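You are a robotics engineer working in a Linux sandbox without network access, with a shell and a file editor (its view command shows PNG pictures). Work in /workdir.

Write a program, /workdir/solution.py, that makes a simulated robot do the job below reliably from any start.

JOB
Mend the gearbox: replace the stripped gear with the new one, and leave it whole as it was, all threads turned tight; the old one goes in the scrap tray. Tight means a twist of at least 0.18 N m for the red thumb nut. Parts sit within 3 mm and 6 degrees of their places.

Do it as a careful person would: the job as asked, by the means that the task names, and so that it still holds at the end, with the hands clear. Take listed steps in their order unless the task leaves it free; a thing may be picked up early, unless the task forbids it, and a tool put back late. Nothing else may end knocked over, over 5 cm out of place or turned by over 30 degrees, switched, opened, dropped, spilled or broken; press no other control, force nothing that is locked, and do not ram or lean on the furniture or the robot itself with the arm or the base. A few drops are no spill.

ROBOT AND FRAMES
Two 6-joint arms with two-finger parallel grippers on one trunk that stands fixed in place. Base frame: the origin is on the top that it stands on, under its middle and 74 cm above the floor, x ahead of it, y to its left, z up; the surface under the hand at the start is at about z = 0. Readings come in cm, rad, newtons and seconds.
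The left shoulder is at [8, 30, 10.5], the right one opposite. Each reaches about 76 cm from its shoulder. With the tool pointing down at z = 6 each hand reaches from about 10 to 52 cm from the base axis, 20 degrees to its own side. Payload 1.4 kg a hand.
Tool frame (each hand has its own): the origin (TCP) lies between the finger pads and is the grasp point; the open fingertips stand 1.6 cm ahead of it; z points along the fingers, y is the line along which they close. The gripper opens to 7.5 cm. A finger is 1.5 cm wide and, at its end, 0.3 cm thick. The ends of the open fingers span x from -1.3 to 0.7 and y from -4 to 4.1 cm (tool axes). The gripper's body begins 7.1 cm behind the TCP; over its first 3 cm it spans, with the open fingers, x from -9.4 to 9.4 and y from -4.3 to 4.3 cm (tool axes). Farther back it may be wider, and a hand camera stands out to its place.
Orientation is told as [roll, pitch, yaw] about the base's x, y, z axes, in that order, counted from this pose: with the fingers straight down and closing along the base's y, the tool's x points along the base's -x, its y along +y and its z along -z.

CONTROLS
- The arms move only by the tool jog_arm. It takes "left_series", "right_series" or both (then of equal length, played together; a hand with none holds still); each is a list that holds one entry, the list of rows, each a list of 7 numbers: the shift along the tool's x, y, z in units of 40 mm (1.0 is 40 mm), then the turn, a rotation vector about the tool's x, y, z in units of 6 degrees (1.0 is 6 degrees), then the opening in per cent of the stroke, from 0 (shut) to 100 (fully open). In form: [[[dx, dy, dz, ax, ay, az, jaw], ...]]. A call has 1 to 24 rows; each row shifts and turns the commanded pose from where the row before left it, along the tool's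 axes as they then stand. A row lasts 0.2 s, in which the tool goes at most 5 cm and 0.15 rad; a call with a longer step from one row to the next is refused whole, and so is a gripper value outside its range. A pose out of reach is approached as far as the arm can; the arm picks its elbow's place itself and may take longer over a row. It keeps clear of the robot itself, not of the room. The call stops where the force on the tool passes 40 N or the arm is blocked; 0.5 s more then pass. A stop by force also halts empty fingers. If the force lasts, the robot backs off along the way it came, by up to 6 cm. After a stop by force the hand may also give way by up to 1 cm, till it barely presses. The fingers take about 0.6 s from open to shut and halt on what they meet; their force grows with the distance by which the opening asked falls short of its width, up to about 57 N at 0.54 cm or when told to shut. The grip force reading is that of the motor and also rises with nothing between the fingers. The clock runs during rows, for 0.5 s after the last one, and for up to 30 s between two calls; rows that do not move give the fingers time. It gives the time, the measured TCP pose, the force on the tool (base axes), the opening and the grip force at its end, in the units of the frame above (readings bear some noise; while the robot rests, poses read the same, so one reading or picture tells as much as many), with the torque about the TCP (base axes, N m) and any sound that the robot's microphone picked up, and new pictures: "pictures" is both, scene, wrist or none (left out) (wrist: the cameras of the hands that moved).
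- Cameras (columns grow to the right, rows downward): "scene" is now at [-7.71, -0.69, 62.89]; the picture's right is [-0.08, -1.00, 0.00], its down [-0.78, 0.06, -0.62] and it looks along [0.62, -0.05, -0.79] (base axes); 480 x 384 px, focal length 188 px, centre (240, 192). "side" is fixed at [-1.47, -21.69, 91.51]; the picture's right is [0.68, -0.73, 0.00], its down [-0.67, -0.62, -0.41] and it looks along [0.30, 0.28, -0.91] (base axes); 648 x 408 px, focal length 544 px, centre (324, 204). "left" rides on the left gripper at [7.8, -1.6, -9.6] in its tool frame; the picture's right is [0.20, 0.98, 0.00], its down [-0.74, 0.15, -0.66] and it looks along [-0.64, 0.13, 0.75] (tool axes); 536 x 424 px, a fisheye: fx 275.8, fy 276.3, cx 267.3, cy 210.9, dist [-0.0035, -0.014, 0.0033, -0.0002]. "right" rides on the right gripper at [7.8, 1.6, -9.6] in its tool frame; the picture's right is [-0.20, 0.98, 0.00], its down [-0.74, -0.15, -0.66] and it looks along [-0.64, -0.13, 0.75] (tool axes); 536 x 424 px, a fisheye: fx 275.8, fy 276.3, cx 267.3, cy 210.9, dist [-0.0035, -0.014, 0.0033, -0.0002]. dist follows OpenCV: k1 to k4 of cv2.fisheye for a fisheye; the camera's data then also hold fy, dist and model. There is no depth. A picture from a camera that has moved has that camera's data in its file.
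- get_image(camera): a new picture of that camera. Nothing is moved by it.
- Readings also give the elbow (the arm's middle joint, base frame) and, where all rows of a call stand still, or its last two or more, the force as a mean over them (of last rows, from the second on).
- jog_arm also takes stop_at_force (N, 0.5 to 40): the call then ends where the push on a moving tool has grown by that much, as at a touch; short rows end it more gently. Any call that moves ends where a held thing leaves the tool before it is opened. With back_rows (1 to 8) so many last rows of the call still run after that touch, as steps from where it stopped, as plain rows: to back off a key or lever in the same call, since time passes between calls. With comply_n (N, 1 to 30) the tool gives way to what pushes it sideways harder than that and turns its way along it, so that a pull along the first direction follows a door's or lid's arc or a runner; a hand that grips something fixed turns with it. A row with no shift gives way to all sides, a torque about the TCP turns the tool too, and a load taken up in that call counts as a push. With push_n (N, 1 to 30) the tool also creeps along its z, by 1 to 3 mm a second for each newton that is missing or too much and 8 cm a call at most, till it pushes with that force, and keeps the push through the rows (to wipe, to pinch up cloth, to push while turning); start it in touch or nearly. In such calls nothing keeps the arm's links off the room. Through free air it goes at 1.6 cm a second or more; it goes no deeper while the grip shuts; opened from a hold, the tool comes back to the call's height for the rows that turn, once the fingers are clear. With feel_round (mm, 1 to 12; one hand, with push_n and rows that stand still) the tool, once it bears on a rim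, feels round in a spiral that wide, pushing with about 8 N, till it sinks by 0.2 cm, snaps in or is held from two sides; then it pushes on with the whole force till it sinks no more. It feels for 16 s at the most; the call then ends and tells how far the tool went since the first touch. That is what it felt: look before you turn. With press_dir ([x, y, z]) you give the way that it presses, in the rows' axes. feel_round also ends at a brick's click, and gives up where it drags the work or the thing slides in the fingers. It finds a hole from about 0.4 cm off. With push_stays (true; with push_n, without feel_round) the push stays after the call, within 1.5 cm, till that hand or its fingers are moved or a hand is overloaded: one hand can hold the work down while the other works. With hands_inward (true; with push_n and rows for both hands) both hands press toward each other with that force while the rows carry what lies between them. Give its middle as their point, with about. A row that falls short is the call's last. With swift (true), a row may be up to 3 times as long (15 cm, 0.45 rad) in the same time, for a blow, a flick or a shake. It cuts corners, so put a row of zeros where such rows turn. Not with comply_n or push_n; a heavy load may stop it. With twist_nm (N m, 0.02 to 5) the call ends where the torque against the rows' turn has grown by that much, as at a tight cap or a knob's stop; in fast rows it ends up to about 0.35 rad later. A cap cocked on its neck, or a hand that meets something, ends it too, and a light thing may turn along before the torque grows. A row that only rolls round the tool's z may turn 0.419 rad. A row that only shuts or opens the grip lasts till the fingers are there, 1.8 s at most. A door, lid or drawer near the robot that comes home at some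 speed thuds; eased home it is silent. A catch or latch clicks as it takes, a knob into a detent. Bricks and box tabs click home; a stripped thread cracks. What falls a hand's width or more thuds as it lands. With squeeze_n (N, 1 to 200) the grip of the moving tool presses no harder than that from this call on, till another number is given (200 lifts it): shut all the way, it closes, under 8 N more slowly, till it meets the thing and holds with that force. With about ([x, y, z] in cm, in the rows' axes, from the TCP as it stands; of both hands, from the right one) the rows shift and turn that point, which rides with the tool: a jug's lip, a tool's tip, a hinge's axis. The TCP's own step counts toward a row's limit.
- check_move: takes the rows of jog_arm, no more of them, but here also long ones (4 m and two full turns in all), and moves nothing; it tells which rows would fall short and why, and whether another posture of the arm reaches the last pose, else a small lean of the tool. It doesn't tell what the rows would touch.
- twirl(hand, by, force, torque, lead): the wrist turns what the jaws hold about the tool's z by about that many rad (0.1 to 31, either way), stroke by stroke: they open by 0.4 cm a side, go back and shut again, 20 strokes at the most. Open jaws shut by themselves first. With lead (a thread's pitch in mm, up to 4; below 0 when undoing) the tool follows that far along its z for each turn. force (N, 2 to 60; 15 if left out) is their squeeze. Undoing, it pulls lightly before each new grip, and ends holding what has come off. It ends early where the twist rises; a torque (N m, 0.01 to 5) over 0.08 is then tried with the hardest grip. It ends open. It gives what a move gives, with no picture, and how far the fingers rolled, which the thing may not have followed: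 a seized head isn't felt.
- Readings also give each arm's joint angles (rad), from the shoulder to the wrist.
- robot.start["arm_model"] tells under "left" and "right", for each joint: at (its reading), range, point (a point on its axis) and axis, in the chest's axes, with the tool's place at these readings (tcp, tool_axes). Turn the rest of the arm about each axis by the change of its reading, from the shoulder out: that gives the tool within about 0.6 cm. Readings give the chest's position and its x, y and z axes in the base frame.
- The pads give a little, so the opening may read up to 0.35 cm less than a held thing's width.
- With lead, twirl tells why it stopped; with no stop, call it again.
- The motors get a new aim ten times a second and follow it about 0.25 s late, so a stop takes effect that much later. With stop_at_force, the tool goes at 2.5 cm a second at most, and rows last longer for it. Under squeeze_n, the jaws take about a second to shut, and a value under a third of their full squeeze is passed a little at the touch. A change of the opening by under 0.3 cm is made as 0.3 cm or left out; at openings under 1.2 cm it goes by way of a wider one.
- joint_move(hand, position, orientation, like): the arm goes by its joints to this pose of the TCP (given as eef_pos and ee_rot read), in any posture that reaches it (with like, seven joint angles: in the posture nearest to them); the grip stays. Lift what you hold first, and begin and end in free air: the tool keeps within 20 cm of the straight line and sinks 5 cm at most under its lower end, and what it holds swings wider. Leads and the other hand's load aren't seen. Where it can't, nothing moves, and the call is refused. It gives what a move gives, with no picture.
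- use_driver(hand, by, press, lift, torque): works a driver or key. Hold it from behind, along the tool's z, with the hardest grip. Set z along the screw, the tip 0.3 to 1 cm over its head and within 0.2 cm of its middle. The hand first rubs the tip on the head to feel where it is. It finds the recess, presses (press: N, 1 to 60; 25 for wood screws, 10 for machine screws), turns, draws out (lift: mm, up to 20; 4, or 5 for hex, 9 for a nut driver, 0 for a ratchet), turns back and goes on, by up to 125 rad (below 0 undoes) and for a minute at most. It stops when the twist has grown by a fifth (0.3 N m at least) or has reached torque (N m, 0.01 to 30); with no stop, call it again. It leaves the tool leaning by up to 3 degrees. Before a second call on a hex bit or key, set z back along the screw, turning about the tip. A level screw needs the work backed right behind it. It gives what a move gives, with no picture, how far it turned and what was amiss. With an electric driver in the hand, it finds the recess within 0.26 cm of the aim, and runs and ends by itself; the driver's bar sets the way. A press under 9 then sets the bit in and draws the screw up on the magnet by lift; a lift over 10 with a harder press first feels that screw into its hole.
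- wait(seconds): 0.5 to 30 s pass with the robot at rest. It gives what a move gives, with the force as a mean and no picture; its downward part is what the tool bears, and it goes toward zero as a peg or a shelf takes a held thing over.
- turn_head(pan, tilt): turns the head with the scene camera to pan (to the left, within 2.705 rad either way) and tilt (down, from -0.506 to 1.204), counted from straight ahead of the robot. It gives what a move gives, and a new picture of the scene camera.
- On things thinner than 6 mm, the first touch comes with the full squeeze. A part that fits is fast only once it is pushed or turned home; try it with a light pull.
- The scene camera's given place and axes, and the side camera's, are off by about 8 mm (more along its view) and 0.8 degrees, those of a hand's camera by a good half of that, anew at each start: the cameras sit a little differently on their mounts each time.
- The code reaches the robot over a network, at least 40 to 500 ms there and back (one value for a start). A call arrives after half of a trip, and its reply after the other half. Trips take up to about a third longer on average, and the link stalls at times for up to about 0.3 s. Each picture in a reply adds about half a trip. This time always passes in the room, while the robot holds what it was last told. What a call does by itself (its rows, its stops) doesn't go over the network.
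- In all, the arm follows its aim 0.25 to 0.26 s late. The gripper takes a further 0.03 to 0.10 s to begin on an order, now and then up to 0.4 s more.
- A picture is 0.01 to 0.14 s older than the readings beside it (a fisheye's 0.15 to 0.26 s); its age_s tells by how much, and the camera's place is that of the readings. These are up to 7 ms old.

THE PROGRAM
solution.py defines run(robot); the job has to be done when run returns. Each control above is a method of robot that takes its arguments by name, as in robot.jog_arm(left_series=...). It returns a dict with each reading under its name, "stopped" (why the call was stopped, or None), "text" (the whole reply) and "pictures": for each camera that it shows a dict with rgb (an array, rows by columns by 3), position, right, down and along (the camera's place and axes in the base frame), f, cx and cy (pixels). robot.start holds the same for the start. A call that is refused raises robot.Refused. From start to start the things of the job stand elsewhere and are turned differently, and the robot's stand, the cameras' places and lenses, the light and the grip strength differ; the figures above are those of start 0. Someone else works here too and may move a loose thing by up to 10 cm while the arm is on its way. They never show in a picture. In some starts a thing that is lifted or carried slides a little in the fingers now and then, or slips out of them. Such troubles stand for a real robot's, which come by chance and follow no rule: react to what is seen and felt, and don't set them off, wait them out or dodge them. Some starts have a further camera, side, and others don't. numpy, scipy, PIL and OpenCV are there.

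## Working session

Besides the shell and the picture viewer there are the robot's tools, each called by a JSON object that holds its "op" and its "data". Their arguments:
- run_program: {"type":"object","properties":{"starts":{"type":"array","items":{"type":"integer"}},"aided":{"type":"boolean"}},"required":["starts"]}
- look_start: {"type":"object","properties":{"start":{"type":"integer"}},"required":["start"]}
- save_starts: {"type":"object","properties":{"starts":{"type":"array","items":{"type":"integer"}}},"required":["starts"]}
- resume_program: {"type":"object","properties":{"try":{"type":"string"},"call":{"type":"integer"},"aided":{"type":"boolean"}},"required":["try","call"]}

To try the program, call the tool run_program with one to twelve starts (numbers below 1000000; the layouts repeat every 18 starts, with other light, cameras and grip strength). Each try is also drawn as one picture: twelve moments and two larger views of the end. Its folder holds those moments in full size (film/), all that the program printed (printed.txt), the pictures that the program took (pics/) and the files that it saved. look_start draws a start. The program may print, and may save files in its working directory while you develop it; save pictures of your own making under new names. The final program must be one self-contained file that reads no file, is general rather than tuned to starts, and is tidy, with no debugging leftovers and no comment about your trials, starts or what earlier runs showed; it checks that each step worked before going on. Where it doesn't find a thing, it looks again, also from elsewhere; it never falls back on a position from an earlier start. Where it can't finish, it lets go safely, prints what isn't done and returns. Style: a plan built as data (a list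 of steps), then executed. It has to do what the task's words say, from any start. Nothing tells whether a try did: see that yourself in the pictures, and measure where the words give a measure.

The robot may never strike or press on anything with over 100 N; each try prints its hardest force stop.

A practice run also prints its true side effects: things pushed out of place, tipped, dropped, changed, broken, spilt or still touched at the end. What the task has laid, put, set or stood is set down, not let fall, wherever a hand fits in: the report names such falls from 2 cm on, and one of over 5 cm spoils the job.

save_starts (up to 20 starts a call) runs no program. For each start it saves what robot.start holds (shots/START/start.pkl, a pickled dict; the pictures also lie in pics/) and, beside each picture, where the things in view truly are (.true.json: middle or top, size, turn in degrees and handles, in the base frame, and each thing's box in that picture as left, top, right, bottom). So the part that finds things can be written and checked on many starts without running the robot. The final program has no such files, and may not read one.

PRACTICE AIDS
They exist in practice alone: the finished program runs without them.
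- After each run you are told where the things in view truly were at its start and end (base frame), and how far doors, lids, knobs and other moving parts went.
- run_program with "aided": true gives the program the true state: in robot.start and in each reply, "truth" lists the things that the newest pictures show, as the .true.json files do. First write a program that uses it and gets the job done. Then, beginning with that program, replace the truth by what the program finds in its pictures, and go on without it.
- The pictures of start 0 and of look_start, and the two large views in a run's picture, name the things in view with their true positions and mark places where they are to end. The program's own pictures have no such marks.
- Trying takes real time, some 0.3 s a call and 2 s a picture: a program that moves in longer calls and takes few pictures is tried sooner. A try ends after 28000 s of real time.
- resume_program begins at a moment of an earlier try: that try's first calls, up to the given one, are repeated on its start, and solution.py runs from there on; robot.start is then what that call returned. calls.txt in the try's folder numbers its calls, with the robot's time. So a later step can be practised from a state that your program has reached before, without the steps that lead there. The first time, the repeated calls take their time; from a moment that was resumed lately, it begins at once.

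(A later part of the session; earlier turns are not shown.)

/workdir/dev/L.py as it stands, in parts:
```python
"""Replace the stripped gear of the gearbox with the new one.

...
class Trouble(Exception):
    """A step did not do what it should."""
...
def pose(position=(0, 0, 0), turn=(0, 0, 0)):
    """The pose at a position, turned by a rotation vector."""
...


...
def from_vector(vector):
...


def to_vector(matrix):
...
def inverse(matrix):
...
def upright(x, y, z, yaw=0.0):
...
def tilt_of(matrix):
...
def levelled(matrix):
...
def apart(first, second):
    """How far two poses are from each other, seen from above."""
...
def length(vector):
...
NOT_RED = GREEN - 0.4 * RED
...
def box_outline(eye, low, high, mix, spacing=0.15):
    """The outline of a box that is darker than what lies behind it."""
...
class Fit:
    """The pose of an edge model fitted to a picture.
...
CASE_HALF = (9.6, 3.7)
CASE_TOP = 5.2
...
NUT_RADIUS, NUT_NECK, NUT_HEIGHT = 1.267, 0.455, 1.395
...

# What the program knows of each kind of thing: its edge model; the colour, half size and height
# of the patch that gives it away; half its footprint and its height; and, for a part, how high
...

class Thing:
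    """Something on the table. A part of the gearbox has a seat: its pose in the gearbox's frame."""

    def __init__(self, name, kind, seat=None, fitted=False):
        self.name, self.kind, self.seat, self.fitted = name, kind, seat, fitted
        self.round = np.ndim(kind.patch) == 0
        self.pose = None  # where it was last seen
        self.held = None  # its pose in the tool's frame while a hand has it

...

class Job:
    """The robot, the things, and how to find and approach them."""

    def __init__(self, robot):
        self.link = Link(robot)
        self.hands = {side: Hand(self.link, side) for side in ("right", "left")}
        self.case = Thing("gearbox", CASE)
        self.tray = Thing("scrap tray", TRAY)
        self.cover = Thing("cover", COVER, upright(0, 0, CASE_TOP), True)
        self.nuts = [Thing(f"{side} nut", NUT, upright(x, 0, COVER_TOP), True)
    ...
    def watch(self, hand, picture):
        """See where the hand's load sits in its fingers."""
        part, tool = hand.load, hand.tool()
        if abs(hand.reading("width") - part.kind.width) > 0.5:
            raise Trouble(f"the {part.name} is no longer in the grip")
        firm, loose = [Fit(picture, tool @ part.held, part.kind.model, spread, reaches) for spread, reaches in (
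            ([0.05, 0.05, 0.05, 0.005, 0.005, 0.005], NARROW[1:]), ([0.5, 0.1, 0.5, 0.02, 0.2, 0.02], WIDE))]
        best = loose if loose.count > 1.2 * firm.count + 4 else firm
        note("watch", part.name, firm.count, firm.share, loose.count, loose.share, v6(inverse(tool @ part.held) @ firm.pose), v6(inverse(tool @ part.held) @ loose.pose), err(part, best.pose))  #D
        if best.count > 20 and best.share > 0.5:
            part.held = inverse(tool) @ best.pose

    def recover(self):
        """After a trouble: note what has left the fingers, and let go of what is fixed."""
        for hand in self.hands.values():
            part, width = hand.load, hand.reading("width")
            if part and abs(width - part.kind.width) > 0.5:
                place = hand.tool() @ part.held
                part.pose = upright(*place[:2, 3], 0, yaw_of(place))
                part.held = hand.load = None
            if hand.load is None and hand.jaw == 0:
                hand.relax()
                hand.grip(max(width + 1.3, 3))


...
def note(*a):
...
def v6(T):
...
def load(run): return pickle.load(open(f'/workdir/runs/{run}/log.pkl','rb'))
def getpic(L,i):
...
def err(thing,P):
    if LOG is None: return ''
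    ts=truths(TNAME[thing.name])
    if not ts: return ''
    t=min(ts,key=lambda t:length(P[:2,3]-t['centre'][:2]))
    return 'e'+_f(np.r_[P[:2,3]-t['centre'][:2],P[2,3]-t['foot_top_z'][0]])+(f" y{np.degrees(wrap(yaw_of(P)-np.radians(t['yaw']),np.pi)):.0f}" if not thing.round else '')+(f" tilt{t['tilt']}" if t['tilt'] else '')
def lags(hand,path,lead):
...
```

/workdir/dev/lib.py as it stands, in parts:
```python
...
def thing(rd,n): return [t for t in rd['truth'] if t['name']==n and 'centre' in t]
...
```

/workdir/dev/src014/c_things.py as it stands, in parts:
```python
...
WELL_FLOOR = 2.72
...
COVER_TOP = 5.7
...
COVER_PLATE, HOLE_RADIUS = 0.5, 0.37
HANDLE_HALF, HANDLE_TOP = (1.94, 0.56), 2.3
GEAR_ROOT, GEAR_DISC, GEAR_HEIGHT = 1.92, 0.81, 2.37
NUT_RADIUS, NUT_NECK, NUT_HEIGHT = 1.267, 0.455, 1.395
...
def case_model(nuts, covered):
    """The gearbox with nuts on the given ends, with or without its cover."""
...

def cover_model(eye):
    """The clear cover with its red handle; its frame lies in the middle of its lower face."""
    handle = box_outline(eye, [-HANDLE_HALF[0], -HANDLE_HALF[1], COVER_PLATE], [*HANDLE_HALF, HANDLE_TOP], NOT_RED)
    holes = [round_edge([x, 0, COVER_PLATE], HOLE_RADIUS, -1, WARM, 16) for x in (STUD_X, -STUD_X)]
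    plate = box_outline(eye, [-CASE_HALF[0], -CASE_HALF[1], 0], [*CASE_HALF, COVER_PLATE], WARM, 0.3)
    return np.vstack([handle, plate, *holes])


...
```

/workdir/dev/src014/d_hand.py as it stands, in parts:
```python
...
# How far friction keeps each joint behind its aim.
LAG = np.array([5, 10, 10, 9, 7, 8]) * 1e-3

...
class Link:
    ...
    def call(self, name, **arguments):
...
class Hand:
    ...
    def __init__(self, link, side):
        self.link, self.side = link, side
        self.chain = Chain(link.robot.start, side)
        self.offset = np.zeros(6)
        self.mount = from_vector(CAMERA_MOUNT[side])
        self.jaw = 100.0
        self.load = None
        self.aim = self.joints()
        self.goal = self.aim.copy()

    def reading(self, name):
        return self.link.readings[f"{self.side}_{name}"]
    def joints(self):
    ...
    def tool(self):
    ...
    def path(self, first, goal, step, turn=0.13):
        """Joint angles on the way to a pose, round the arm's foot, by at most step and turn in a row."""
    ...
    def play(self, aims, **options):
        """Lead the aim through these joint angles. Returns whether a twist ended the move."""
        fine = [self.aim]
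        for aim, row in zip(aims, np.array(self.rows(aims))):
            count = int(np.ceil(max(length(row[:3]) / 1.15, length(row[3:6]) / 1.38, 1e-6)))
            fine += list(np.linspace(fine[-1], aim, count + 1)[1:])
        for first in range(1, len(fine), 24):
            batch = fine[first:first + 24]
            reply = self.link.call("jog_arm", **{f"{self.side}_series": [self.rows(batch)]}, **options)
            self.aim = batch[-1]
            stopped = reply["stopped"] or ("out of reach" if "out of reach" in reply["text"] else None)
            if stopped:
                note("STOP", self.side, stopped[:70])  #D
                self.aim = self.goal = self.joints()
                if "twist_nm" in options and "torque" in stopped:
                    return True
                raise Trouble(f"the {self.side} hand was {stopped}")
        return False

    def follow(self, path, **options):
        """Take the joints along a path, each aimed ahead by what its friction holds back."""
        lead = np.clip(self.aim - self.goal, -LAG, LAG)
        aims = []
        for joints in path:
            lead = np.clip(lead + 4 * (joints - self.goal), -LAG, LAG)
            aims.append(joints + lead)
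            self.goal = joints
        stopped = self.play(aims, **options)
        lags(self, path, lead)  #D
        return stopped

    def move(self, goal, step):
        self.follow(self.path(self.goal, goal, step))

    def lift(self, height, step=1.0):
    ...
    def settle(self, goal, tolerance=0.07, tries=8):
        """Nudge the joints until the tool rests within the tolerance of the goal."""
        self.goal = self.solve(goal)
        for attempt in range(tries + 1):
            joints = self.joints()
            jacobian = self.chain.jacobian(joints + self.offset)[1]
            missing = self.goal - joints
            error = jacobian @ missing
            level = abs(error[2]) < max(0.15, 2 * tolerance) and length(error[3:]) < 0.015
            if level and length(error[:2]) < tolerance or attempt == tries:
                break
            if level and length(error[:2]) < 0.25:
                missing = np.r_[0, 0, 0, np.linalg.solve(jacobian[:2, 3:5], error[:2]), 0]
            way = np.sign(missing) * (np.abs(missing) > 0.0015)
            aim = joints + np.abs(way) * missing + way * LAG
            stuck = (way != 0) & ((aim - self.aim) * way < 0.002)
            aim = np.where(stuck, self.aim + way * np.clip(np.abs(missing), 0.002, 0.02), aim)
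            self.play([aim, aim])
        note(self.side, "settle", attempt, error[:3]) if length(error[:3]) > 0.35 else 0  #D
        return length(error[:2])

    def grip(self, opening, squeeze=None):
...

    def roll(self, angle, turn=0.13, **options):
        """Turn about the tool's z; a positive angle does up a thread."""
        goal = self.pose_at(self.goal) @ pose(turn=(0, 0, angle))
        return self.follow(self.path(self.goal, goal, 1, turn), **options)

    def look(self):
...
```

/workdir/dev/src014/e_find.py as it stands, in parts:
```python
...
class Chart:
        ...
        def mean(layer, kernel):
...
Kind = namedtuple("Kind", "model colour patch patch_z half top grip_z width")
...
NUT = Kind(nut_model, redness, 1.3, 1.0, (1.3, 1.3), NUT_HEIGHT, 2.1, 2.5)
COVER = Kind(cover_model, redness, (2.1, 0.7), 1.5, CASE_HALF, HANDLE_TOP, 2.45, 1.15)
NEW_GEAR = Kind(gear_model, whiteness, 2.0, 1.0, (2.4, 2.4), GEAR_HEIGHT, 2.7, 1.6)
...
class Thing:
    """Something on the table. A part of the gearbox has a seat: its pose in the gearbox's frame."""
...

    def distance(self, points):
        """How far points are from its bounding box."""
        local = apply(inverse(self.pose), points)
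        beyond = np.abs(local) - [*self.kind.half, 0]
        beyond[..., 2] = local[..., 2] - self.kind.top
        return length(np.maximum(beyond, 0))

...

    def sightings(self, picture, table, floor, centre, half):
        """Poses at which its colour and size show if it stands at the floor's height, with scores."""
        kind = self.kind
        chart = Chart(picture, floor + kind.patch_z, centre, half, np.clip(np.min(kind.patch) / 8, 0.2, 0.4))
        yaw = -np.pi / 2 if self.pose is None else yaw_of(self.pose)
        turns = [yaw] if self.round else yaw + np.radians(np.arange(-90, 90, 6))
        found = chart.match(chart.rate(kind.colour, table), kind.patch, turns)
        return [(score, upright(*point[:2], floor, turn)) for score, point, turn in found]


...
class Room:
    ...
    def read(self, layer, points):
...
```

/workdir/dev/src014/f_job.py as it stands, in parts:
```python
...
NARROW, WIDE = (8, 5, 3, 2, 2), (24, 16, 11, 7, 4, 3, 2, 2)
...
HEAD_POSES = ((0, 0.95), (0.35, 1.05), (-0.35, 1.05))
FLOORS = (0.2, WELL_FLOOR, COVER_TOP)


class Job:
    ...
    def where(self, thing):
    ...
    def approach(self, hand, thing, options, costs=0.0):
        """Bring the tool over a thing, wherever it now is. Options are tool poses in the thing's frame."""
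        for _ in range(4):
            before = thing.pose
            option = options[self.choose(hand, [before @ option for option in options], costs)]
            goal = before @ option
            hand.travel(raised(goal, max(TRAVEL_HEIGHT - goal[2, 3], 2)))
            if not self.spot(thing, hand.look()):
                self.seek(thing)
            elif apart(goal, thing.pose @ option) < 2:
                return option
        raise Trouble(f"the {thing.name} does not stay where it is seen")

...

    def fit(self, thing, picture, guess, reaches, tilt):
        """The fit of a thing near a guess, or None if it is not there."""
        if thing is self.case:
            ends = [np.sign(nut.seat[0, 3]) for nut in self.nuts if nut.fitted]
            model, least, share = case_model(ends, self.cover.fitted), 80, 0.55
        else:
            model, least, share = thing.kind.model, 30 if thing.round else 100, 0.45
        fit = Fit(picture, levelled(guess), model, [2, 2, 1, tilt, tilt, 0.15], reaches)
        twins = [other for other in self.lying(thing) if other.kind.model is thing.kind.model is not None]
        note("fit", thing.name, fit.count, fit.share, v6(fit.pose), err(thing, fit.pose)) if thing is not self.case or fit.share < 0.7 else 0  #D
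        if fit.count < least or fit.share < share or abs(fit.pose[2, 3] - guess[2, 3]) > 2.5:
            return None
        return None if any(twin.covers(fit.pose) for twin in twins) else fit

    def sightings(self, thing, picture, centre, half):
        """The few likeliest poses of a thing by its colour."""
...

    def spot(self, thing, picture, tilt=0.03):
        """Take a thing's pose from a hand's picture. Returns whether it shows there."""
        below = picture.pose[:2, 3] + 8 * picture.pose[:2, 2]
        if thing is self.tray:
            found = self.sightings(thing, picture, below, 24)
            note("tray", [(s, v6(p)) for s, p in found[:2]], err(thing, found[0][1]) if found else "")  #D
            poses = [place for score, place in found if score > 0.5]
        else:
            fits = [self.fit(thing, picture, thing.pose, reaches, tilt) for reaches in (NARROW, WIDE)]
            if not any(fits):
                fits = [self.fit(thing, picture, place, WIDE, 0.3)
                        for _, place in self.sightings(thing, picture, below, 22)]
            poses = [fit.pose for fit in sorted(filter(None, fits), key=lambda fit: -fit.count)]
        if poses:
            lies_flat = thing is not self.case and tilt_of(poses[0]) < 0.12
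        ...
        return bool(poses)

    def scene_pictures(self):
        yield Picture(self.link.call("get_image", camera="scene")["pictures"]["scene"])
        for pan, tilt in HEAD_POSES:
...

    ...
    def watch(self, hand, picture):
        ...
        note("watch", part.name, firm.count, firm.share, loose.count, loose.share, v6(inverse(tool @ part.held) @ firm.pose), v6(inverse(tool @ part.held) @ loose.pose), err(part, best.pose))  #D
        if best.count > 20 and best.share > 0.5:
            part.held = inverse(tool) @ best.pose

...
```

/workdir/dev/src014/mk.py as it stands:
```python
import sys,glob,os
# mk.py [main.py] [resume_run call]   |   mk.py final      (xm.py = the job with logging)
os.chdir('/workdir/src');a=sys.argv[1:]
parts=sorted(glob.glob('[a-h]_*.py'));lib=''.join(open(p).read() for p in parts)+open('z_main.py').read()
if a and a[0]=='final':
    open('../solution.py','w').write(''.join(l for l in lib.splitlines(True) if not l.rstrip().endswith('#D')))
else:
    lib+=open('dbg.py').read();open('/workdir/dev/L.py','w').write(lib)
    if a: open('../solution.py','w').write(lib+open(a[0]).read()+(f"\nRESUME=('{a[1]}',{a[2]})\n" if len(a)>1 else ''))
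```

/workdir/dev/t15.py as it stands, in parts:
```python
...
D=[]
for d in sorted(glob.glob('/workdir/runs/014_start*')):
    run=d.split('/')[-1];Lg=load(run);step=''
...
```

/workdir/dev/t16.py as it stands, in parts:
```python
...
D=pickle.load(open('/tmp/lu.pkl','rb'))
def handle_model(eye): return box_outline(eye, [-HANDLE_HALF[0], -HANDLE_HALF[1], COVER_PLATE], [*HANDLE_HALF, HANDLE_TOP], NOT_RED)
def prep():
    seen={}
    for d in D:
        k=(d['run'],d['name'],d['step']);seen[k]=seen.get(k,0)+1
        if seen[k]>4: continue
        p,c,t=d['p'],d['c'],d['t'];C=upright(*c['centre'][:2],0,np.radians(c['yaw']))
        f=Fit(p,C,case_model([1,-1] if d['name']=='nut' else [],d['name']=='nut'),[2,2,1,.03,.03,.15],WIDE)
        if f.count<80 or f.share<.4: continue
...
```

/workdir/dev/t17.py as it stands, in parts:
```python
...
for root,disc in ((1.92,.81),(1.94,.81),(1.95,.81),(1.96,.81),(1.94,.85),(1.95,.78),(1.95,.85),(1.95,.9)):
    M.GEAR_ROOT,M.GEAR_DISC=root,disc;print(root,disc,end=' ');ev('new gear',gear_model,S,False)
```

```bash
cd /workdir; cat src/x7.py; tail -22 runs/017_start8/notes.txt | cut -c1-190; grep -h "pull\|off at\|unscrew" runs/014_start8/notes.txt | head -20 | cut -c1-100;  grep -h "off at" runs/014_start*/notes.txt | awk '{printf $4" "}'; grep -h "unscrew" runs/014_start*/notes.txt | awk '{printf $5"/"$6" "}'
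```

```text
roll0=Hand.roll
def roll(self,angle,turn=.13,**o):
    if len(LOG.log)<=RESUME[1]: return roll0(self,angle,turn,**o)
    c=self.pose_at(self.goal)[:3,3]
    for k in range(10):
        roll0(self,angle/12)
        R=LOG.log[-1][2];T=[t for t in R['truth'] if 'centre' in t and 'nut' in t['name'] and t['centre'][1]<0]
        note('RO',np.degrees(yaw_of(self.tool())),self.tool()[:3,3]-c,self.chain.forward(self.aim+self.offset)[:3,3]-c,self.reading('width'),self.reading('grasp_force'),self.reading('force'),self.reading('ft_torque')[2],[(t['centre'],t['yaw'],t['tilt']) for t in T])
        if k%3==0: self.look()
    raise SystemExit
Hand.roll=roll
run0=run
def run(robot):
    r=Log(robot)
    try: run0(r)
    except SystemExit: pass
    finally: r.save()
[154] RO -64.09 [-0.02 -0.28 -0.13] [0.09 -0.13 -0.06] 2.46 25.90 [-1.00 -0.10 -1.40] -0.18 [[[34.40 -12.30 7.00] -107.00 0]]
[157] RO -46.90 [0.07 -0.26 -0.11] [-0.09 0.15 -0.06] 2.50 28.80 [-2.20 -2.30 -0.80] -0.34 [[[34.40 -12.30 7.00] -107.00 0]]
[158] RO -28.73 [-0.02 -0.09 -0.08] [-0.08 0.14 -0.06] 2.46 25.90 [-2.00 -1.20 -2.10] -0.32 [[[34.40 -12.30 7.00] -107.00 0]]
[159] RO -9.08 [0.31 -0.11 -0.03] [-0.08 0.14 -0.06] 2.46 26.30 [0.10 -0.40 -0.80] -0.21 [[[34.40 -12.30 7.00] -107.00 0]]
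[162] RO 8.16 [0.43 0.03 -0.05] [-0.07 0.14 -0.07] 2.46 26.20 [-1.90 -1.40 -1.30] -0.30 [[[34.40 -12.30 7.00] -107.00 0]]
[163] STOP right stopped in row 3 (right hand): the held thing left the tool; the comma
[163] TROUBLE the right hand was stopped in row 3 (right hand): the held thing left the tool; the commanded pose is now the measured one
[163] == undo the right nut
[167] choose right [34.43 -12.32 7.64] -7.37 0.04 0.60
[175] fit right nut 88 0.93 [34.43 -12.31 6.03 -0.05 0.43 -82.34] e[0.03 -0.01 -0.27]
[175] fit right nut 87 0.92 [34.43 -12.32 6.04 -0.05 0.43 -82.37] e[0.03 -0.02 -0.26]
[177] unscrew right nut 220.02 6.19
[179] RO -64.20 [-0.04 -0.17 -0.23] [0.12 -0.20 -0.08] 2.46 25.90 [-2.40 0.00 -1.80] -0.27 [[[34.40 -12.40 7.00] -107.00 0]]
[182] RO -44.55 [-0.06 -0.09 -0.15] [-0.05 0.07 -0.08] 2.46 26.20 [-1.60 -0.40 -0.80] -0.01 [[[34.40 -12.40 7.10] -87.00 1]]
[183] RO -26.27 [-0.09 -0.10 -0.03] [-0.05 0.06 -0.08] 2.46 26.50 [-1.70 -2.20 -1.00] -0.02 [[[34.40 -12.40 7.20] -69.00 1]]
[184] RO -7.88 [-0.04 -0.07 -0.05] [-0.04 0.06 -0.08] 2.46 26.20 [-1.30 0.20 -0.30] -0.04 [[[34.40 -12.40 7.10] -51.00 1]]
[187] RO 10.34 [-0.03 -0.09 -0.06] [-0.03 0.06 -0.07] 2.46 26.00 [-1.30 -0.70 -1.00] 0.00 [[[34.40 -12.40 7.10] -33.00 1]]
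[188] RO 29.08 [-0.01 -0.03 0.04] [-0.02 0.07 -0.07] 2.46 25.80 [-1.40 -0.60 -0.10] 0.00 [[[34.40 -12.40 7.20] -14.00 1]]
[189] RO 47.12 [0.04 -0.05 -0.07] [-0.22 -0.07 0.11] 2.46 26.30 [2.00 2.30 1.40] -0.03 [[[34.40 -12.40 7.00] 4.00 1]]
[192] RO 65.74 [0.03 -0.01 -0.05] [-0.04 0.06 0.08] 2.46 26.10 [1.20 0.70 1.10] 0.00 [[[34.40 -12.40 7.00] 23.00 0]]
[193] RO 83.96 [0.01 -0.01 -0.06] [-0.04 0.07 0.08] 2.46 26.50 [0.30 -0.30 0.20] -0.08 [[[34.40 -12.40 7.00] 41.00 1]]
[194] RO 102.24 [0.01 0.06 -0.07] [-0.04 0.08 0.08] 2.46 26.10 [0.70 -0.60 0.30] 0.00 [[[34.40 -12.30 7.00] 59.00 0]]
[56] unscrew right nut 220.02 5.52
[143] unscrew right nut 220.02 6.18
[159] unscrew right nut 220.02 6.18
[175] unscrew right nut 220.02 6.17
[192] unscrew right nut 220.02 6.15
[197] pull 1.01 [-0.10 0.10 -1.10]
[197] off at 6.21
[220] unscrew left nut 220.02 5.62
[280] pull 0.06 [-0.10 0.80 -9.00]
[289] pull 0.96 [-0.50 -0.60 -0.60]
[289] off at 6.23
[469] pull 0.05 [-2.50 -0.20 -10.00]
[625] pull 0.13 [-1.90 1.40 -9.20]
6.28 6.31 6.30 6.19 6.24 6.32 6.28 6.17 6.23 6.48 6.37 6.28 6.29 6.35 6.22 6.23 6.21 6.27 6.31 6.19 6.21 6.23 6.27 6.36 220.02/5.67 220.02/5.70 229.18/5.67 220.02/5.58 229.18/5.61 220.02/5.71 238.35/5.62 229.18/5.53 229.18/5.59 220.02/5.87 229.18/5.74 220.02/5.67 229.18/5.65 220.02/5.74 220.02/5.60 220.02/5.62 229.18/5.57 229.18/5.64 229.18/5.67 220.02/5.52 220.02/5.52 220.02/6.18 220.02/6.18 220.02/6.17 220.02/6.15 220.02/5.62 229.18/5.63 220.02/5.75 
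```

```bash
cd /workdir; python3 - <<'EOF'
import re
def sub(path, old, new, count=1):
    s=open(path).read(); assert s.count(old)>=1,(path,old[:60]); assert count==0 or s.count(old)==count,(path,old[:60],s.count(old))
    open(path,'w').write(s.replace(old,new))
# ---- things
p='src/c_things.py'
sub(p,"GEAR_ROOT, GEAR_DISC, GEAR_HEIGHT = 1.92, 0.81, 2.37","GEAR_ROOT, GEAR_DISC, GEAR_HEIGHT = 1.95, 0.8, 2.37")
sub(p,'''def cover_model(eye):
    """The clear cover with its red handle; its frame lies in the middle of its lower face."""
    handle = box_outline(eye, [-HANDLE_HALF[0], -HANDLE_HALF[1], COVER_PLATE], [*HANDLE_HALF, HANDLE_TOP], NOT_RED)
    holes''','''def handle_model(eye):
    """The cover's red handle; the cover's frame lies in the middle of its lower face."""
    return box_outline(eye, [-HANDLE_HALF[0], -HANDLE_HALF[1], COVER_PLATE], [*HANDLE_HALF, HANDLE_TOP], NOT_RED)


def cover_model(eye):
    """The handle with the faint edges and holes of the clear plate."""
    holes''')
sub(p,"return np.vstack([handle, plate, *holes])","return np.vstack([handle_model(eye), plate, *holes])")
p='src/e_find.py'
sub(p,"COVER = Kind(cover_model,","COVER = Kind(handle_model,")
sub(p,'''    def distance(self, points):''','''    def refined(self, place, picture):
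        """A fitted pose made more exact: the cover's plate tells more than its handle, but only nearby."""
        if self.kind is not COVER:
            return place
        return Fit(picture, place, cover_model, [0.1, 0.1, 0.1, 0.015, 0.02, 0.015], (5, 3, 2, 2)).pose

    def distance(self, points):''')
# ---- hand
p='src/d_hand.py'
sub(p,"LAG = np.array([5, 10, 10, 9, 7, 8]) * 1e-3","LAG = np.array([4, 11, 9, 7, 3, 7]) * 1e-3")
sub(p,'''        self.aim = self.joints()
        self.goal = self.aim.copy()

''','''        self.start_afresh()

    def start_afresh(self):
        """Take the aim to be where the joints are; the next moves show how far that is off."""
        self.aim = self.goal = self.joints()
        self.doubt = 0.8

''')
sub(p,'''"""Lead the aim through these joint angles. Returns whether a twist ended the move."""''','''"""Lead the aim through these joint angles."""''')
sub(p,'''                self.aim = self.goal = self.joints()
                if "twist_nm" in options and "torque" in stopped:
                    return True
                raise Trouble(f"the {self.side} hand was {stopped}")
        return False

    def follow(self, path, **options):
        """Take the joints along a path, each aimed ahead by what its friction holds back."""
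''','''                self.start_afresh()
                raise Trouble(f"the {self.side} hand was {stopped}")

    def follow(self, path, free=True):
        """Take the joints along a path, each aimed ahead by what its friction holds back.

        Where the path ends in free air, any further lag is an error in the aim.
        """
''')
sub(p,'''        stopped = self.play(aims, **options)
        lags(self, path, lead)  #D
        return stopped

    def move(self, goal, step):
        self.follow(self.path(self.goal, goal, step))
''','''        self.play(aims)
        lags(self, path, lead)  #D
        if free:
            lag = self.aim - self.joints()
            friction = np.where(np.abs(lead) < LAG, np.clip(lag, -LAG, LAG), lead)
            self.aim = self.aim - self.doubt * np.clip(lag - friction, -0.02, 0.02)
            self.doubt = 0.35 + 0.4 * (self.doubt - 0.35)

    def move(self, goal, step):
        self.follow(self.path(self.goal, goal, step))

    def press(self, goal, step):
        """Move towards a pose that something may keep the tool from."""
        self.follow(self.path(self.goal, goal, step), free=False)
''')
sub(p,'''    def roll(self, angle, turn=0.13, **options):''','''    def roll(self, angle, turn=0.13):''')
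sub(p,'''        return self.follow(self.path(self.goal, goal, 1, turn), **options)
''','''        self.follow(self.path(self.goal, goal, 1, turn), free=self.jaw > 0)

    def twist(self, notable):
        """The twist on the tool about the vertical; a notable one is read several times."""
        twists = [self.reading("ft_torque")[2]]
        while np.mean(twists) > notable and len(twists) < 5:
            self.link.call("wait", seconds=0.5)
            twists.append(self.reading("ft_torque")[2])
        note("twists", twists) if len(twists) > 1 else 0  #D
        return np.mean(twists)
''')
sub(p,'''        note(self.side, "settle", attempt, error[:3]) if length(error[:3]) > 0.35 else 0  #D
        return length(error[:2])
''','''        note(self.side, "settle", tolerance, attempt, tries, error[:3])  #D
''')
# ---- job
p='src/f_job.py'
sub(p,'''            elif apart(goal, thing.pose @ option) < 2:
                return option''','''            elif apart(goal, thing.pose @ option) < 2 and abs(tilt_of(thing.pose) - tilt_of(before)) < 0.2:
                return option''')
s=open(p).read()
a=s.index('    def fit(self, thing');b=s.index('    def sightings(self')
s=s[:a]+'''    def fit(self, thing, picture, guess, reaches, tilt):
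        """The fit of a thing near a guess, or None if it is not there."""
        model, least, share = thing.kind.model, 30, 0.5
        if thing is self.case:
            ends = [np.sign(nut.seat[0, 3]) for nut in self.nuts if nut.fitted]
            model, least, share, guess = case_model(ends, self.cover.fitted), 80, 0.42, levelled(guess)
        fit = Fit(picture, guess, model, [2, 2, 1, tilt, tilt, 0.15], reaches)
        twins = [self.where(part) for part in self.parts
                 if part is not thing and part.kind.model is model and part.held is None]
        note("fit", thing.name, fit.count, fit.share, v6(fit.pose), err(thing, fit.pose)) if thing is not self.case or fit.share < 0.7 else 0  #D
        if fit.count < least or fit.share < share or abs(fit.pose[2, 3] - guess[2, 3]) > 2.5:
            return None
        return None if any(twin is not None and apart(twin, fit.pose) < 1 for twin in twins) else fit

'''+s[b:]
a=s.index('    def spot(self, thing');b=s.index('    def scene_pictures(self')
s=s[:a]+'''    def guesses(self, thing, picture, below, tilt):
        """Ever wider sets of guesses at a thing's pose: where it was, where its colour shows, leaning there."""
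        yield [(thing.pose, reaches, tilt) for reaches in (NARROW, WIDE)]
        places = [place for _, place in self.sightings(thing, picture, below, 22)]
        yield [(place, WIDE, 0.3) for place in places]
        if thing.seat is not None:
            yield [(place @ pose(turn=turn), WIDE, 0.3) for place in places[:3] for turn in LEANS]

    def spot(self, thing, picture, tilt=0.03):
        """Take a thing's pose from a hand's picture. Returns whether it shows there."""
        below = picture.pose[:2, 3] + 8 * picture.pose[:2, 2]
        if thing is self.tray:
            found = [place for score, place in self.sightings(thing, picture, below, 24) if score > 0.5]
            note("tray", len(found), err(thing, found[0]) if found else "")  #D
            thing.pose = found[0] if found else thing.pose
            return bool(found)
        for guesses in self.guesses(thing, picture, below, tilt):
            fits = list(filter(None, [self.fit(thing, picture, *guess) for guess in guesses]))
            if fits:
                place = thing.refined(max(fits, key=lambda fit: fit.count).pose, picture)
                thing.pose = levelled(place) if thing is not self.case and tilt_of(place) < 0.12 else place
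                return True
        return False

'''+s[b:]
s=s.replace('''FLOORS = (0.2, WELL_FLOOR, COVER_TOP)
''','''FLOORS = (0.2, WELL_FLOOR, COVER_TOP)
LEANS = 0.6 * np.array([[1, 0, 0], [-1, 0, 0], [0, 1, 0], [0, -1, 0]])
''')
s=s.replace("part.held = inverse(tool) @ best.pose","part.held = inverse(tool) @ part.refined(best.pose, picture)")
s=s.replace("if best.count > 20 and best.share > 0.5:","if best.count > 15 and best.share > 0.5:")
open(p,'w').write(s)
EOF
python3 src/mk.py; cd dev; cat > t19.py <<'EOF'
# cover: handle fit from a perturbed guess, then refinement (held)
from t16 import *
job=None;th=Thing('cover',COVER);rng=np.random.default_rng(0)
for name,pert,spread,reaches in (('firm',[.05,.03,.05,0,.01,.005],[.05,.05,.05,.005,.005,.005],NARROW[1:]),('loose',[.3,.03,.3,0,.06,.005],[.5,.1,.5,.02,.2,.02],WIDE)):
    R=[]
    for d in E:
        if d['name']!='cover': continue
        for k in range(3):
            p=d['p'];f=Fit(p,d['G']@from_vector(rng.normal(size=6)*pert),handle_model,spread,reaches);P=th.refined(f.pose,p)
            e=lambda P:np.r_[p.tool[:3,:3].T@(P[:3,3]-d['G'][:3,3]),np.degrees(to_vector(inverse(d['G'])@P)[4:])]
            R.append(np.r_[e(f.pose),e(P),f.count,f.share])
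    R=np.array(R);ok=(R[:,10]>15)&(R[:,11]>.5);print(name,ok.mean(),'\n',R[ok].mean(0),'\n',R[ok].std(0),'\n',np.abs(R[ok]).max(0),np.sort(R[:,11])[:12])
EOF
python3 t19.py
```

```text
firm 0.8571428571428571 
 [-0.01 -0.01  0.01 -0.19  0.02  0.01 -0.   -0.   -0.28 -0.08 31.75  0.87] 
 [0.04 0.04 0.04 0.57 0.26 0.04 0.04 0.03 0.34 0.16 4.54 0.14] 
 [ 0.12  0.1   0.11  2.16  0.84  0.08  0.1   0.05  0.89  0.6  42.    1.  ] [0.03 0.03 0.03 0.05 0.05 0.06 0.08 0.42 0.42 0.45 0.5  0.5 ]
loose 0.8452380952380952 
 [ 0.02  0.01 -0.1   0.55  0.01  0.03  0.01 -0.11  0.33 -0.04 31.44  0.87] 
 [0.12 0.04 0.3  2.42 0.32 0.1  0.05 0.26 2.32 0.34 4.94 0.15] 
 [ 0.38  0.12  1.1   7.56  0.91  0.36  0.15  1.11  7.26  1.17 42.    1.  ] [0.03 0.07 0.12 0.12 0.13 0.19 0.42 0.45 0.45 0.46 0.5  0.57]
```

```bash
cd /workdir; for r in runs/014_start* runs/013_start*; do grep -H "watch" $r/notes.txt | sed 's/new gear/newgear/;s/stripped gear/oldgear/;s/right nut/rnut/;s/left nut/lnut/;s/runs\///;s/\/notes.txt//' | awk '$6>1.1*$4+2 || $5<0.55' | cut -c1-190; done | head -30
```

```text
014_start0:[313] watch newgear 62 0.61 78 0.87 [-0.14 0.01 -0.00 0.00 -0.12 -0.00] [-0.30 0.05 0.19 0.08 0.86 -0.00] e[0.13 -0.25 -0.02] tilt1
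014_start1:[221] watch lnut 3 0.00 55 0.94 [0.00 -0.01 -0.00 0.01 0.00 -0.00] [0.26 -0.00 0.18 -0.35 -1.92 -0.01] e[-0.43 0.10 -0.19] tilt2
014_start1:[393] watch cover 126 0.46 149 0.88 [-0.10 -0.00 0.07 0.19 -0.09 0.09] [-0.22 0.01 0.07 -0.26 -0.22 0.09] e[0.22 -0.37 0.24] y-1 tilt1
014_start16:[227] watch lnut 43 0.65 58 1.00 [0.02 0.05 0.07 -0.05 -0.02 0.00] [-0.07 0.02 0.29 -0.27 -2.93 -0.01] e[0.44 0.08 -0.27] tilt1
014_start17:[232] watch lnut 48 0.80 56 1.00 [0.08 0.04 0.13 -0.04 0.02 -0.00] [-0.09 0.00 0.39 -0.18 -0.54 -0.00] e[-0.80 0.00 -0.24]
014_start2:[842] watch cover 119 0.77 137 0.85 [0.02 -0.01 0.03 0.09 -0.53 0.20] [0.07 -0.01 0.05 -0.24 -1.82 -0.35] e[0.62 -0.06 0.23] y0 tilt1
014_start2:[864] watch cover 67 0.14 109 0.50 [-0.05 0.08 -0.07 0.16 -0.05 -0.22] [-0.54 0.17 -0.95 1.76 5.18 1.01] e[0.97 0.32 -0.12] y1 tilt1
014_start2:[875] watch cover 67 0.23 144 0.90 [-0.06 0.06 -0.04 0.14 -0.03 -0.05] [-0.04 -0.01 -0.49 -0.43 2.05 -0.37] e[0.66 -0.14 0.42] y-0 tilt2
014_start2:[924] watch cover 57 0.23 118 0.45 [-0.03 -0.10 0.05 -0.00 0.07 0.06] [0.16 0.24 0.25 1.42 -0.63 0.25] e[0.92 0.18 -0.36] y0 tilt1
014_start2:[935] watch cover 59 0.23 119 0.38 [-0.04 -0.10 0.05 0.00 0.07 0.06] [0.36 0.24 0.20 2.13 -0.87 0.17] e[0.92 0.02 -0.37] y0 tilt1
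014_start2:[946] watch cover 46 0.24 102 0.29 [-0.04 -0.08 0.05 0.00 0.07 0.15] [-0.07 0.34 0.02 1.18 -0.84 0.18] e[1.07 0.40 -0.59] y0 tilt1
014_start2:[957] watch cover 51 0.22 93 0.26 [-0.04 -0.11 0.05 0.01 0.07 -0.03] [0.33 0.20 0.29 1.93 2.39 1.60] e[0.91 0.02 -0.37] y1 tilt1
014_start2:[973] watch cover 57 0.18 89 0.21 [-0.03 -0.12 0.07 -0.01 -0.00 -0.13] [0.27 0.22 0.22 2.06 3.44 2.10] e[0.87 -0.08 -0.14] y2 tilt2
014_start2:[984] watch cover 51 0.17 93 0.30 [-0.04 0.06 0.04 -0.03 0.03 0.08] [0.33 0.19 0.31 1.88 2.73 1.76] e[0.73 0.11 -0.30] y2 tilt1
014_start2:[995] watch cover 59 0.23 94 0.26 [-0.03 -0.12 0.06 -0.01 0.02 -0.13] [0.31 0.21 0.27 1.81 3.10 1.94] e[0.91 0.06 -0.28] y2 tilt1
014_start2:[1006] watch cover 49 0.22 85 0.23 [-0.02 -0.08 0.07 -0.02 0.05 0.28] [0.27 0.26 0.13 2.34 1.82 1.41] e[0.92 0.09 -0.42] y1 tilt1
014_start2:[1022] watch cover 59 0.31 101 0.38 [-0.09 -0.06 0.09 0.00 0.12 0.14] [0.32 0.23 0.21 2.22 0.43 0.59] e[0.91 0.16 -0.35] y1 tilt1
014_start2:[1031] watch cover 61 0.29 96 0.50 [-0.02 -0.13 0.06 -0.01 0.02 -0.12] [0.05 0.22 0.21 2.26 3.69 2.19] e[0.90 0.32 -0.35] y1 tilt1
014_start2:[1047] watch cover 56 0.14 101 0.50 [-0.03 -0.13 0.05 0.00 -0.00 -0.13] [0.12 0.19 0.28 1.99 3.34 1.93] e[0.90 0.32 -0.32] y1
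014_start2:[1058] watch cover 48 0.16 108 0.38 [-0.04 -0.07 0.05 -0.00 0.06 0.15] [-0.00 0.30 0.10 1.29 -0.24 0.26] e[1.04 0.33 -0.46] y0 tilt1
014_start2:[1069] watch cover 56 0.17 100 0.29 [-0.03 -0.12 0.05 -0.00 0.00 -0.07] [0.30 0.20 0.27 2.09 3.21 1.85] e[0.82 0.07 -0.33] y2
014_start2:[1080] watch cover 50 0.17 103 0.26 [-0.04 -0.12 0.05 -0.02 0.01 -0.00] [-0.16 0.38 -0.07 1.13 -0.70 0.06] e[1.18 0.46 -0.64] y-1 tilt1
014_start6:[364] watch cover 58 0.32 128 0.72 [0.03 -0.05 -0.14 -0.11 0.06 0.44] [-0.08 0.03 -0.42 -0.09 -0.44 -0.60] e[1.26 -0.03 0.20] y-1
014_start7:[285] watch oldgear 53 0.68 61 0.71 [-0.06 0.01 -0.02 0.02 -0.02 0.00] [-0.22 0.00 -0.01 0.30 3.71 -0.01] e[-0.94 0.47 -0.17]
014_start9:[131] watch rnut 2 0.00 62 0.95 [-0.00 -0.01 -0.00 0.01 -0.00 0.00] [-0.19 -0.02 -0.16 -0.70 -1.20 -0.01] e[-0.07 -0.10 -0.40] tilt1
013_start1:[337] watch cover 19 0.42 29 0.96 [0.02 0.04 -0.00 -0.06 0.02 0.08] [0.35 -0.09 1.10 0.95 4.62 -0.28] e[0.02 -0.43 1.05] y-1 tilt1
013_start1:[436] watch cover 24 0.56 30 0.67 [-0.00 0.01 -0.00 0.04 -0.00 0.00] [0.08 0.05 -0.43 -0.81 -11.10 0.19] e[-0.14 -0.45 1.34] y-0 tilt2
013_start1:[447] watch cover 24 0.56 30 0.78 [-0.00 -0.00 -0.00 0.02 -0.01 -0.00] [0.12 0.04 -0.39 -0.82 -11.62 0.17] e[-0.09 -0.38 1.30] y-0 tilt2
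013_start1:[458] watch cover 25 0.67 30 0.89 [-0.00 0.00 -0.00 0.01 -0.00 0.00] [0.16 0.03 -0.34 -0.88 -12.07 0.25] e[-0.03 -0.36 1.27] y-1 tilt2
013_start1:[545] watch cover 25 0.67 30 0.89 [-0.01 -0.00 -0.00 -0.00 0.00 0.01] [0.17 0.01 -0.30 -0.55 -11.89 0.27] e[-0.07 -0.46 1.02] y-0 tilt1
```

```bash
cd /workdir; cat > dev/ed.py <<'EOF'
def sub(path, old, new, count=1):
    s=open(path).read(); assert s.count(old)>=1,(path,old[:60]); assert count==0 or s.count(old)==count,(path,old[:60],s.count(old))
    open(path,'w').write(s.replace(old,new))
def block(path, start, end, new):
    s=open(path).read();a=s.index(start);b=s.index(end,a+1) if end else len(s)
    open(path,'w').write(s[:a]+new+s[b:])
EOF
python3 - <<'EOF'
import sys;sys.path.insert(0,'dev')
from ed import *
p='src/e_find.py'
block(p,'# What the program knows of each kind','class Thing:','''# What the program knows of each kind of thing: the edge model that finds it and a finer one that
# holds only nearby; the colour, half size and height of the patch that gives it away; half its
# footprint and its height; and, for a part, how high above its lower face the TCP goes, and how
# wide it is there.
Kind = namedtuple("Kind", "model fine colour patch patch_z half top grip_z width")
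CASE = Kind(None, None, grey_or_red, (9.4, 3.5), CASE_TOP, (10.8, 5.6), 7.5, None, None)
TRAY = Kind(None, None, redness, (6.3, 5.3), 2.5, (6.5, 5.5), 3.2, None, None)
NUT = Kind(nut_model, nut_model, redness, 1.3, 1.0, (1.3, 1.3), NUT_HEIGHT, 2.1, 2.5)
COVER = Kind(handle_model, cover_model, redness, (2.1, 0.7), 1.5, CASE_HALF, HANDLE_TOP, 2.45, 1.15)
NEW_GEAR = Kind(gear_model, gear_model, whiteness, 2.0, 1.0, (2.4, 2.4), GEAR_HEIGHT, 2.7, 1.6)
OLD_GEAR = NEW_GEAR._replace(colour=yellowness)


''')
block(p,'    def refined(self','    def distance(self','')
p='src/f_job.py'
sub(p,'''                place = thing.refined(max(fits, key=lambda fit: fit.count).pose, picture)
                thing.pose = levelled(place) if thing is not self.case and tilt_of(place) < 0.12 else place
                return True
''','''                thing.pose = max(fits, key=lambda fit: fit.count).pose
                if thing is not self.case:
                    rough = levelled(thing.pose) if tilt_of(thing.pose) < 0.12 else thing.pose
                    fine = Fit(picture, rough, thing.kind.fine, [0.2, 0.2, 0.2, 0.02, 0.02, 0.02], NARROW).pose
                    thing.pose = levelled(fine) if tilt_of(rough) < 0.12 else fine
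                return True
''')
block(p,'        firm, loose = [Fit(picture, tool @ part.held','    def recover(self)','''        fits = [Fit(picture, tool @ held, part.kind.fine, spread, reaches) for held, spread, reaches in (
            (part.held, [0.05, 0.05, 0.05, 0.005, 0.005, 0.005], NARROW[1:]),
            (squared(part.held), [0.5, 0.1, 0.5, 0.02, 0.2, 0.02], NARROW),
            (squared(part.held), [0.5, 0.1, 0.5, 0.02, 0.2, 0.02], WIDE))]
        best = max(fits, key=lambda fit: fit.count * (1.15 if fit is fits[0] else 1))
        note("watch", part.name, [f"{fit.count}/{fit.share:.2f}" for fit in fits], v6(inverse(tool @ part.held) @ best.pose), err(part, best.pose))  #D
        if best.count > 20 and best.share > 0.6:
            part.held = inverse(tool) @ best.pose

''')
sub(p,'''class Job:
''','''def squared(held):
    """A part's pose in the tool's frame as the flat pads allow it: it can only slide and pivot between them."""
    turn = upright(0, 0, 0, 0 if held[1, 1] > 0 else np.pi)
    pitch = np.arctan2(held[0, 2], held[2, 2])
    return pose((held[0, 3], 0, held[2, 3]), (0, pitch, 0)) @ turn


class Job:
''')
EOF
python3 src/mk.py; cd dev; cat > t19.py <<'EOF'
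# cover: lying or seated, handle fit from a perturbed guess, then refinement
from L import *
import glob
np.set_printoptions(precision=2,suppress=True,linewidth=200)
rng=np.random.default_rng(0);R=[]
for d in sorted(glob.glob('/workdir/runs/014_start*')):
    Lg=load(d.split('/')[-1]);seen=set()
    for l in open(d+'/notes.txt'):
        if 'fit cover' not in l: continue
        i=int(l[1:l.index(']')])
        if i in seen or len(seen)>7: continue
        seen.add(i);p=getpic(Lg,i);t=[t for t in p.truth if 'cover' in t['name']]
        if not t: continue
        t=t[0];G=upright(*t['centre'][:2],t['foot_top_z'][0],np.radians(t['yaw']))
        fs=[Fit(p,G@from_vector(rng.normal(size=6)*[.3,.3,.2,0,0,.03]),handle_model,[2,2,1,.03,.03,.15],r) for r in (NARROW,WIDE)];f=max(fs,key=lambda f:f.count)
        g=Fit(p,levelled(f.pose),cover_model,[.2,.2,.2,.02,.02,.02],NARROW)
        R.append(np.r_[f.count,f.share,v6(inverse(G)@f.pose)[[2,5]],g.count,g.share,v6(inverse(f.pose)@g.pose)[[0,1,2]],v6(inverse(G)@g.pose)[[2,5]]])
        if f.share<.65 or f.count<40 or g.share<.5: print(d[-7:],i,t['foot_top_z'][0],R[-1])
R=np.array(R);ok=R[:,1]>.5;print(len(R),ok.mean(),'\n',R[ok].mean(0),'\n',R[ok].std(0))
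EOF
python3 t19.py
```

```text
start17 535 5.2 [10.    0.14  0.28  2.88 25.    0.09 -0.05 -0.23  0.05  0.33  3.01]
_start2 1086 5.2 [18.    0.12 -0.3   0.18 30.    0.04  0.03 -0.   -0.06 -0.36  0.25]
_start4 365 5.2 [54.    0.52  1.74  2.08 62.    0.2  -0.19  0.06 -0.28  1.46  3.44]
_start5 248 5.2 [ 61.     0.55   1.01   0.88 135.     0.38   0.04   0.02  -0.87   0.14   0.31]
_start6 345 0.0 [19.    0.14  0.26  2.62 21.    0.04 -0.02 -0.01  0.01  0.27  2.64]
_start7 335 0.0 [ 26.     0.11   0.27  -0.94 104.     0.08   0.35  -0.13  -0.22   0.05  -0.76]
_start7 372 5.2 [ 67.     0.58   0.12  -0.9  175.     0.78   0.05  -0.07   0.06   0.18  -0.71]
_start9 376 0.0 [ 69.     0.62  -0.11   0.14 200.     0.85   0.06  -0.03   0.1   -0.01  -0.06]
48 0.9166666666666666 
 [ 82.07   0.92   0.1    0.04 192.     0.81   0.    -0.03  -0.     0.1    0.02] 
 [ 8.13  0.13  0.31  0.8  35.67  0.14  0.05  0.04  0.17  0.23  0.87]
```

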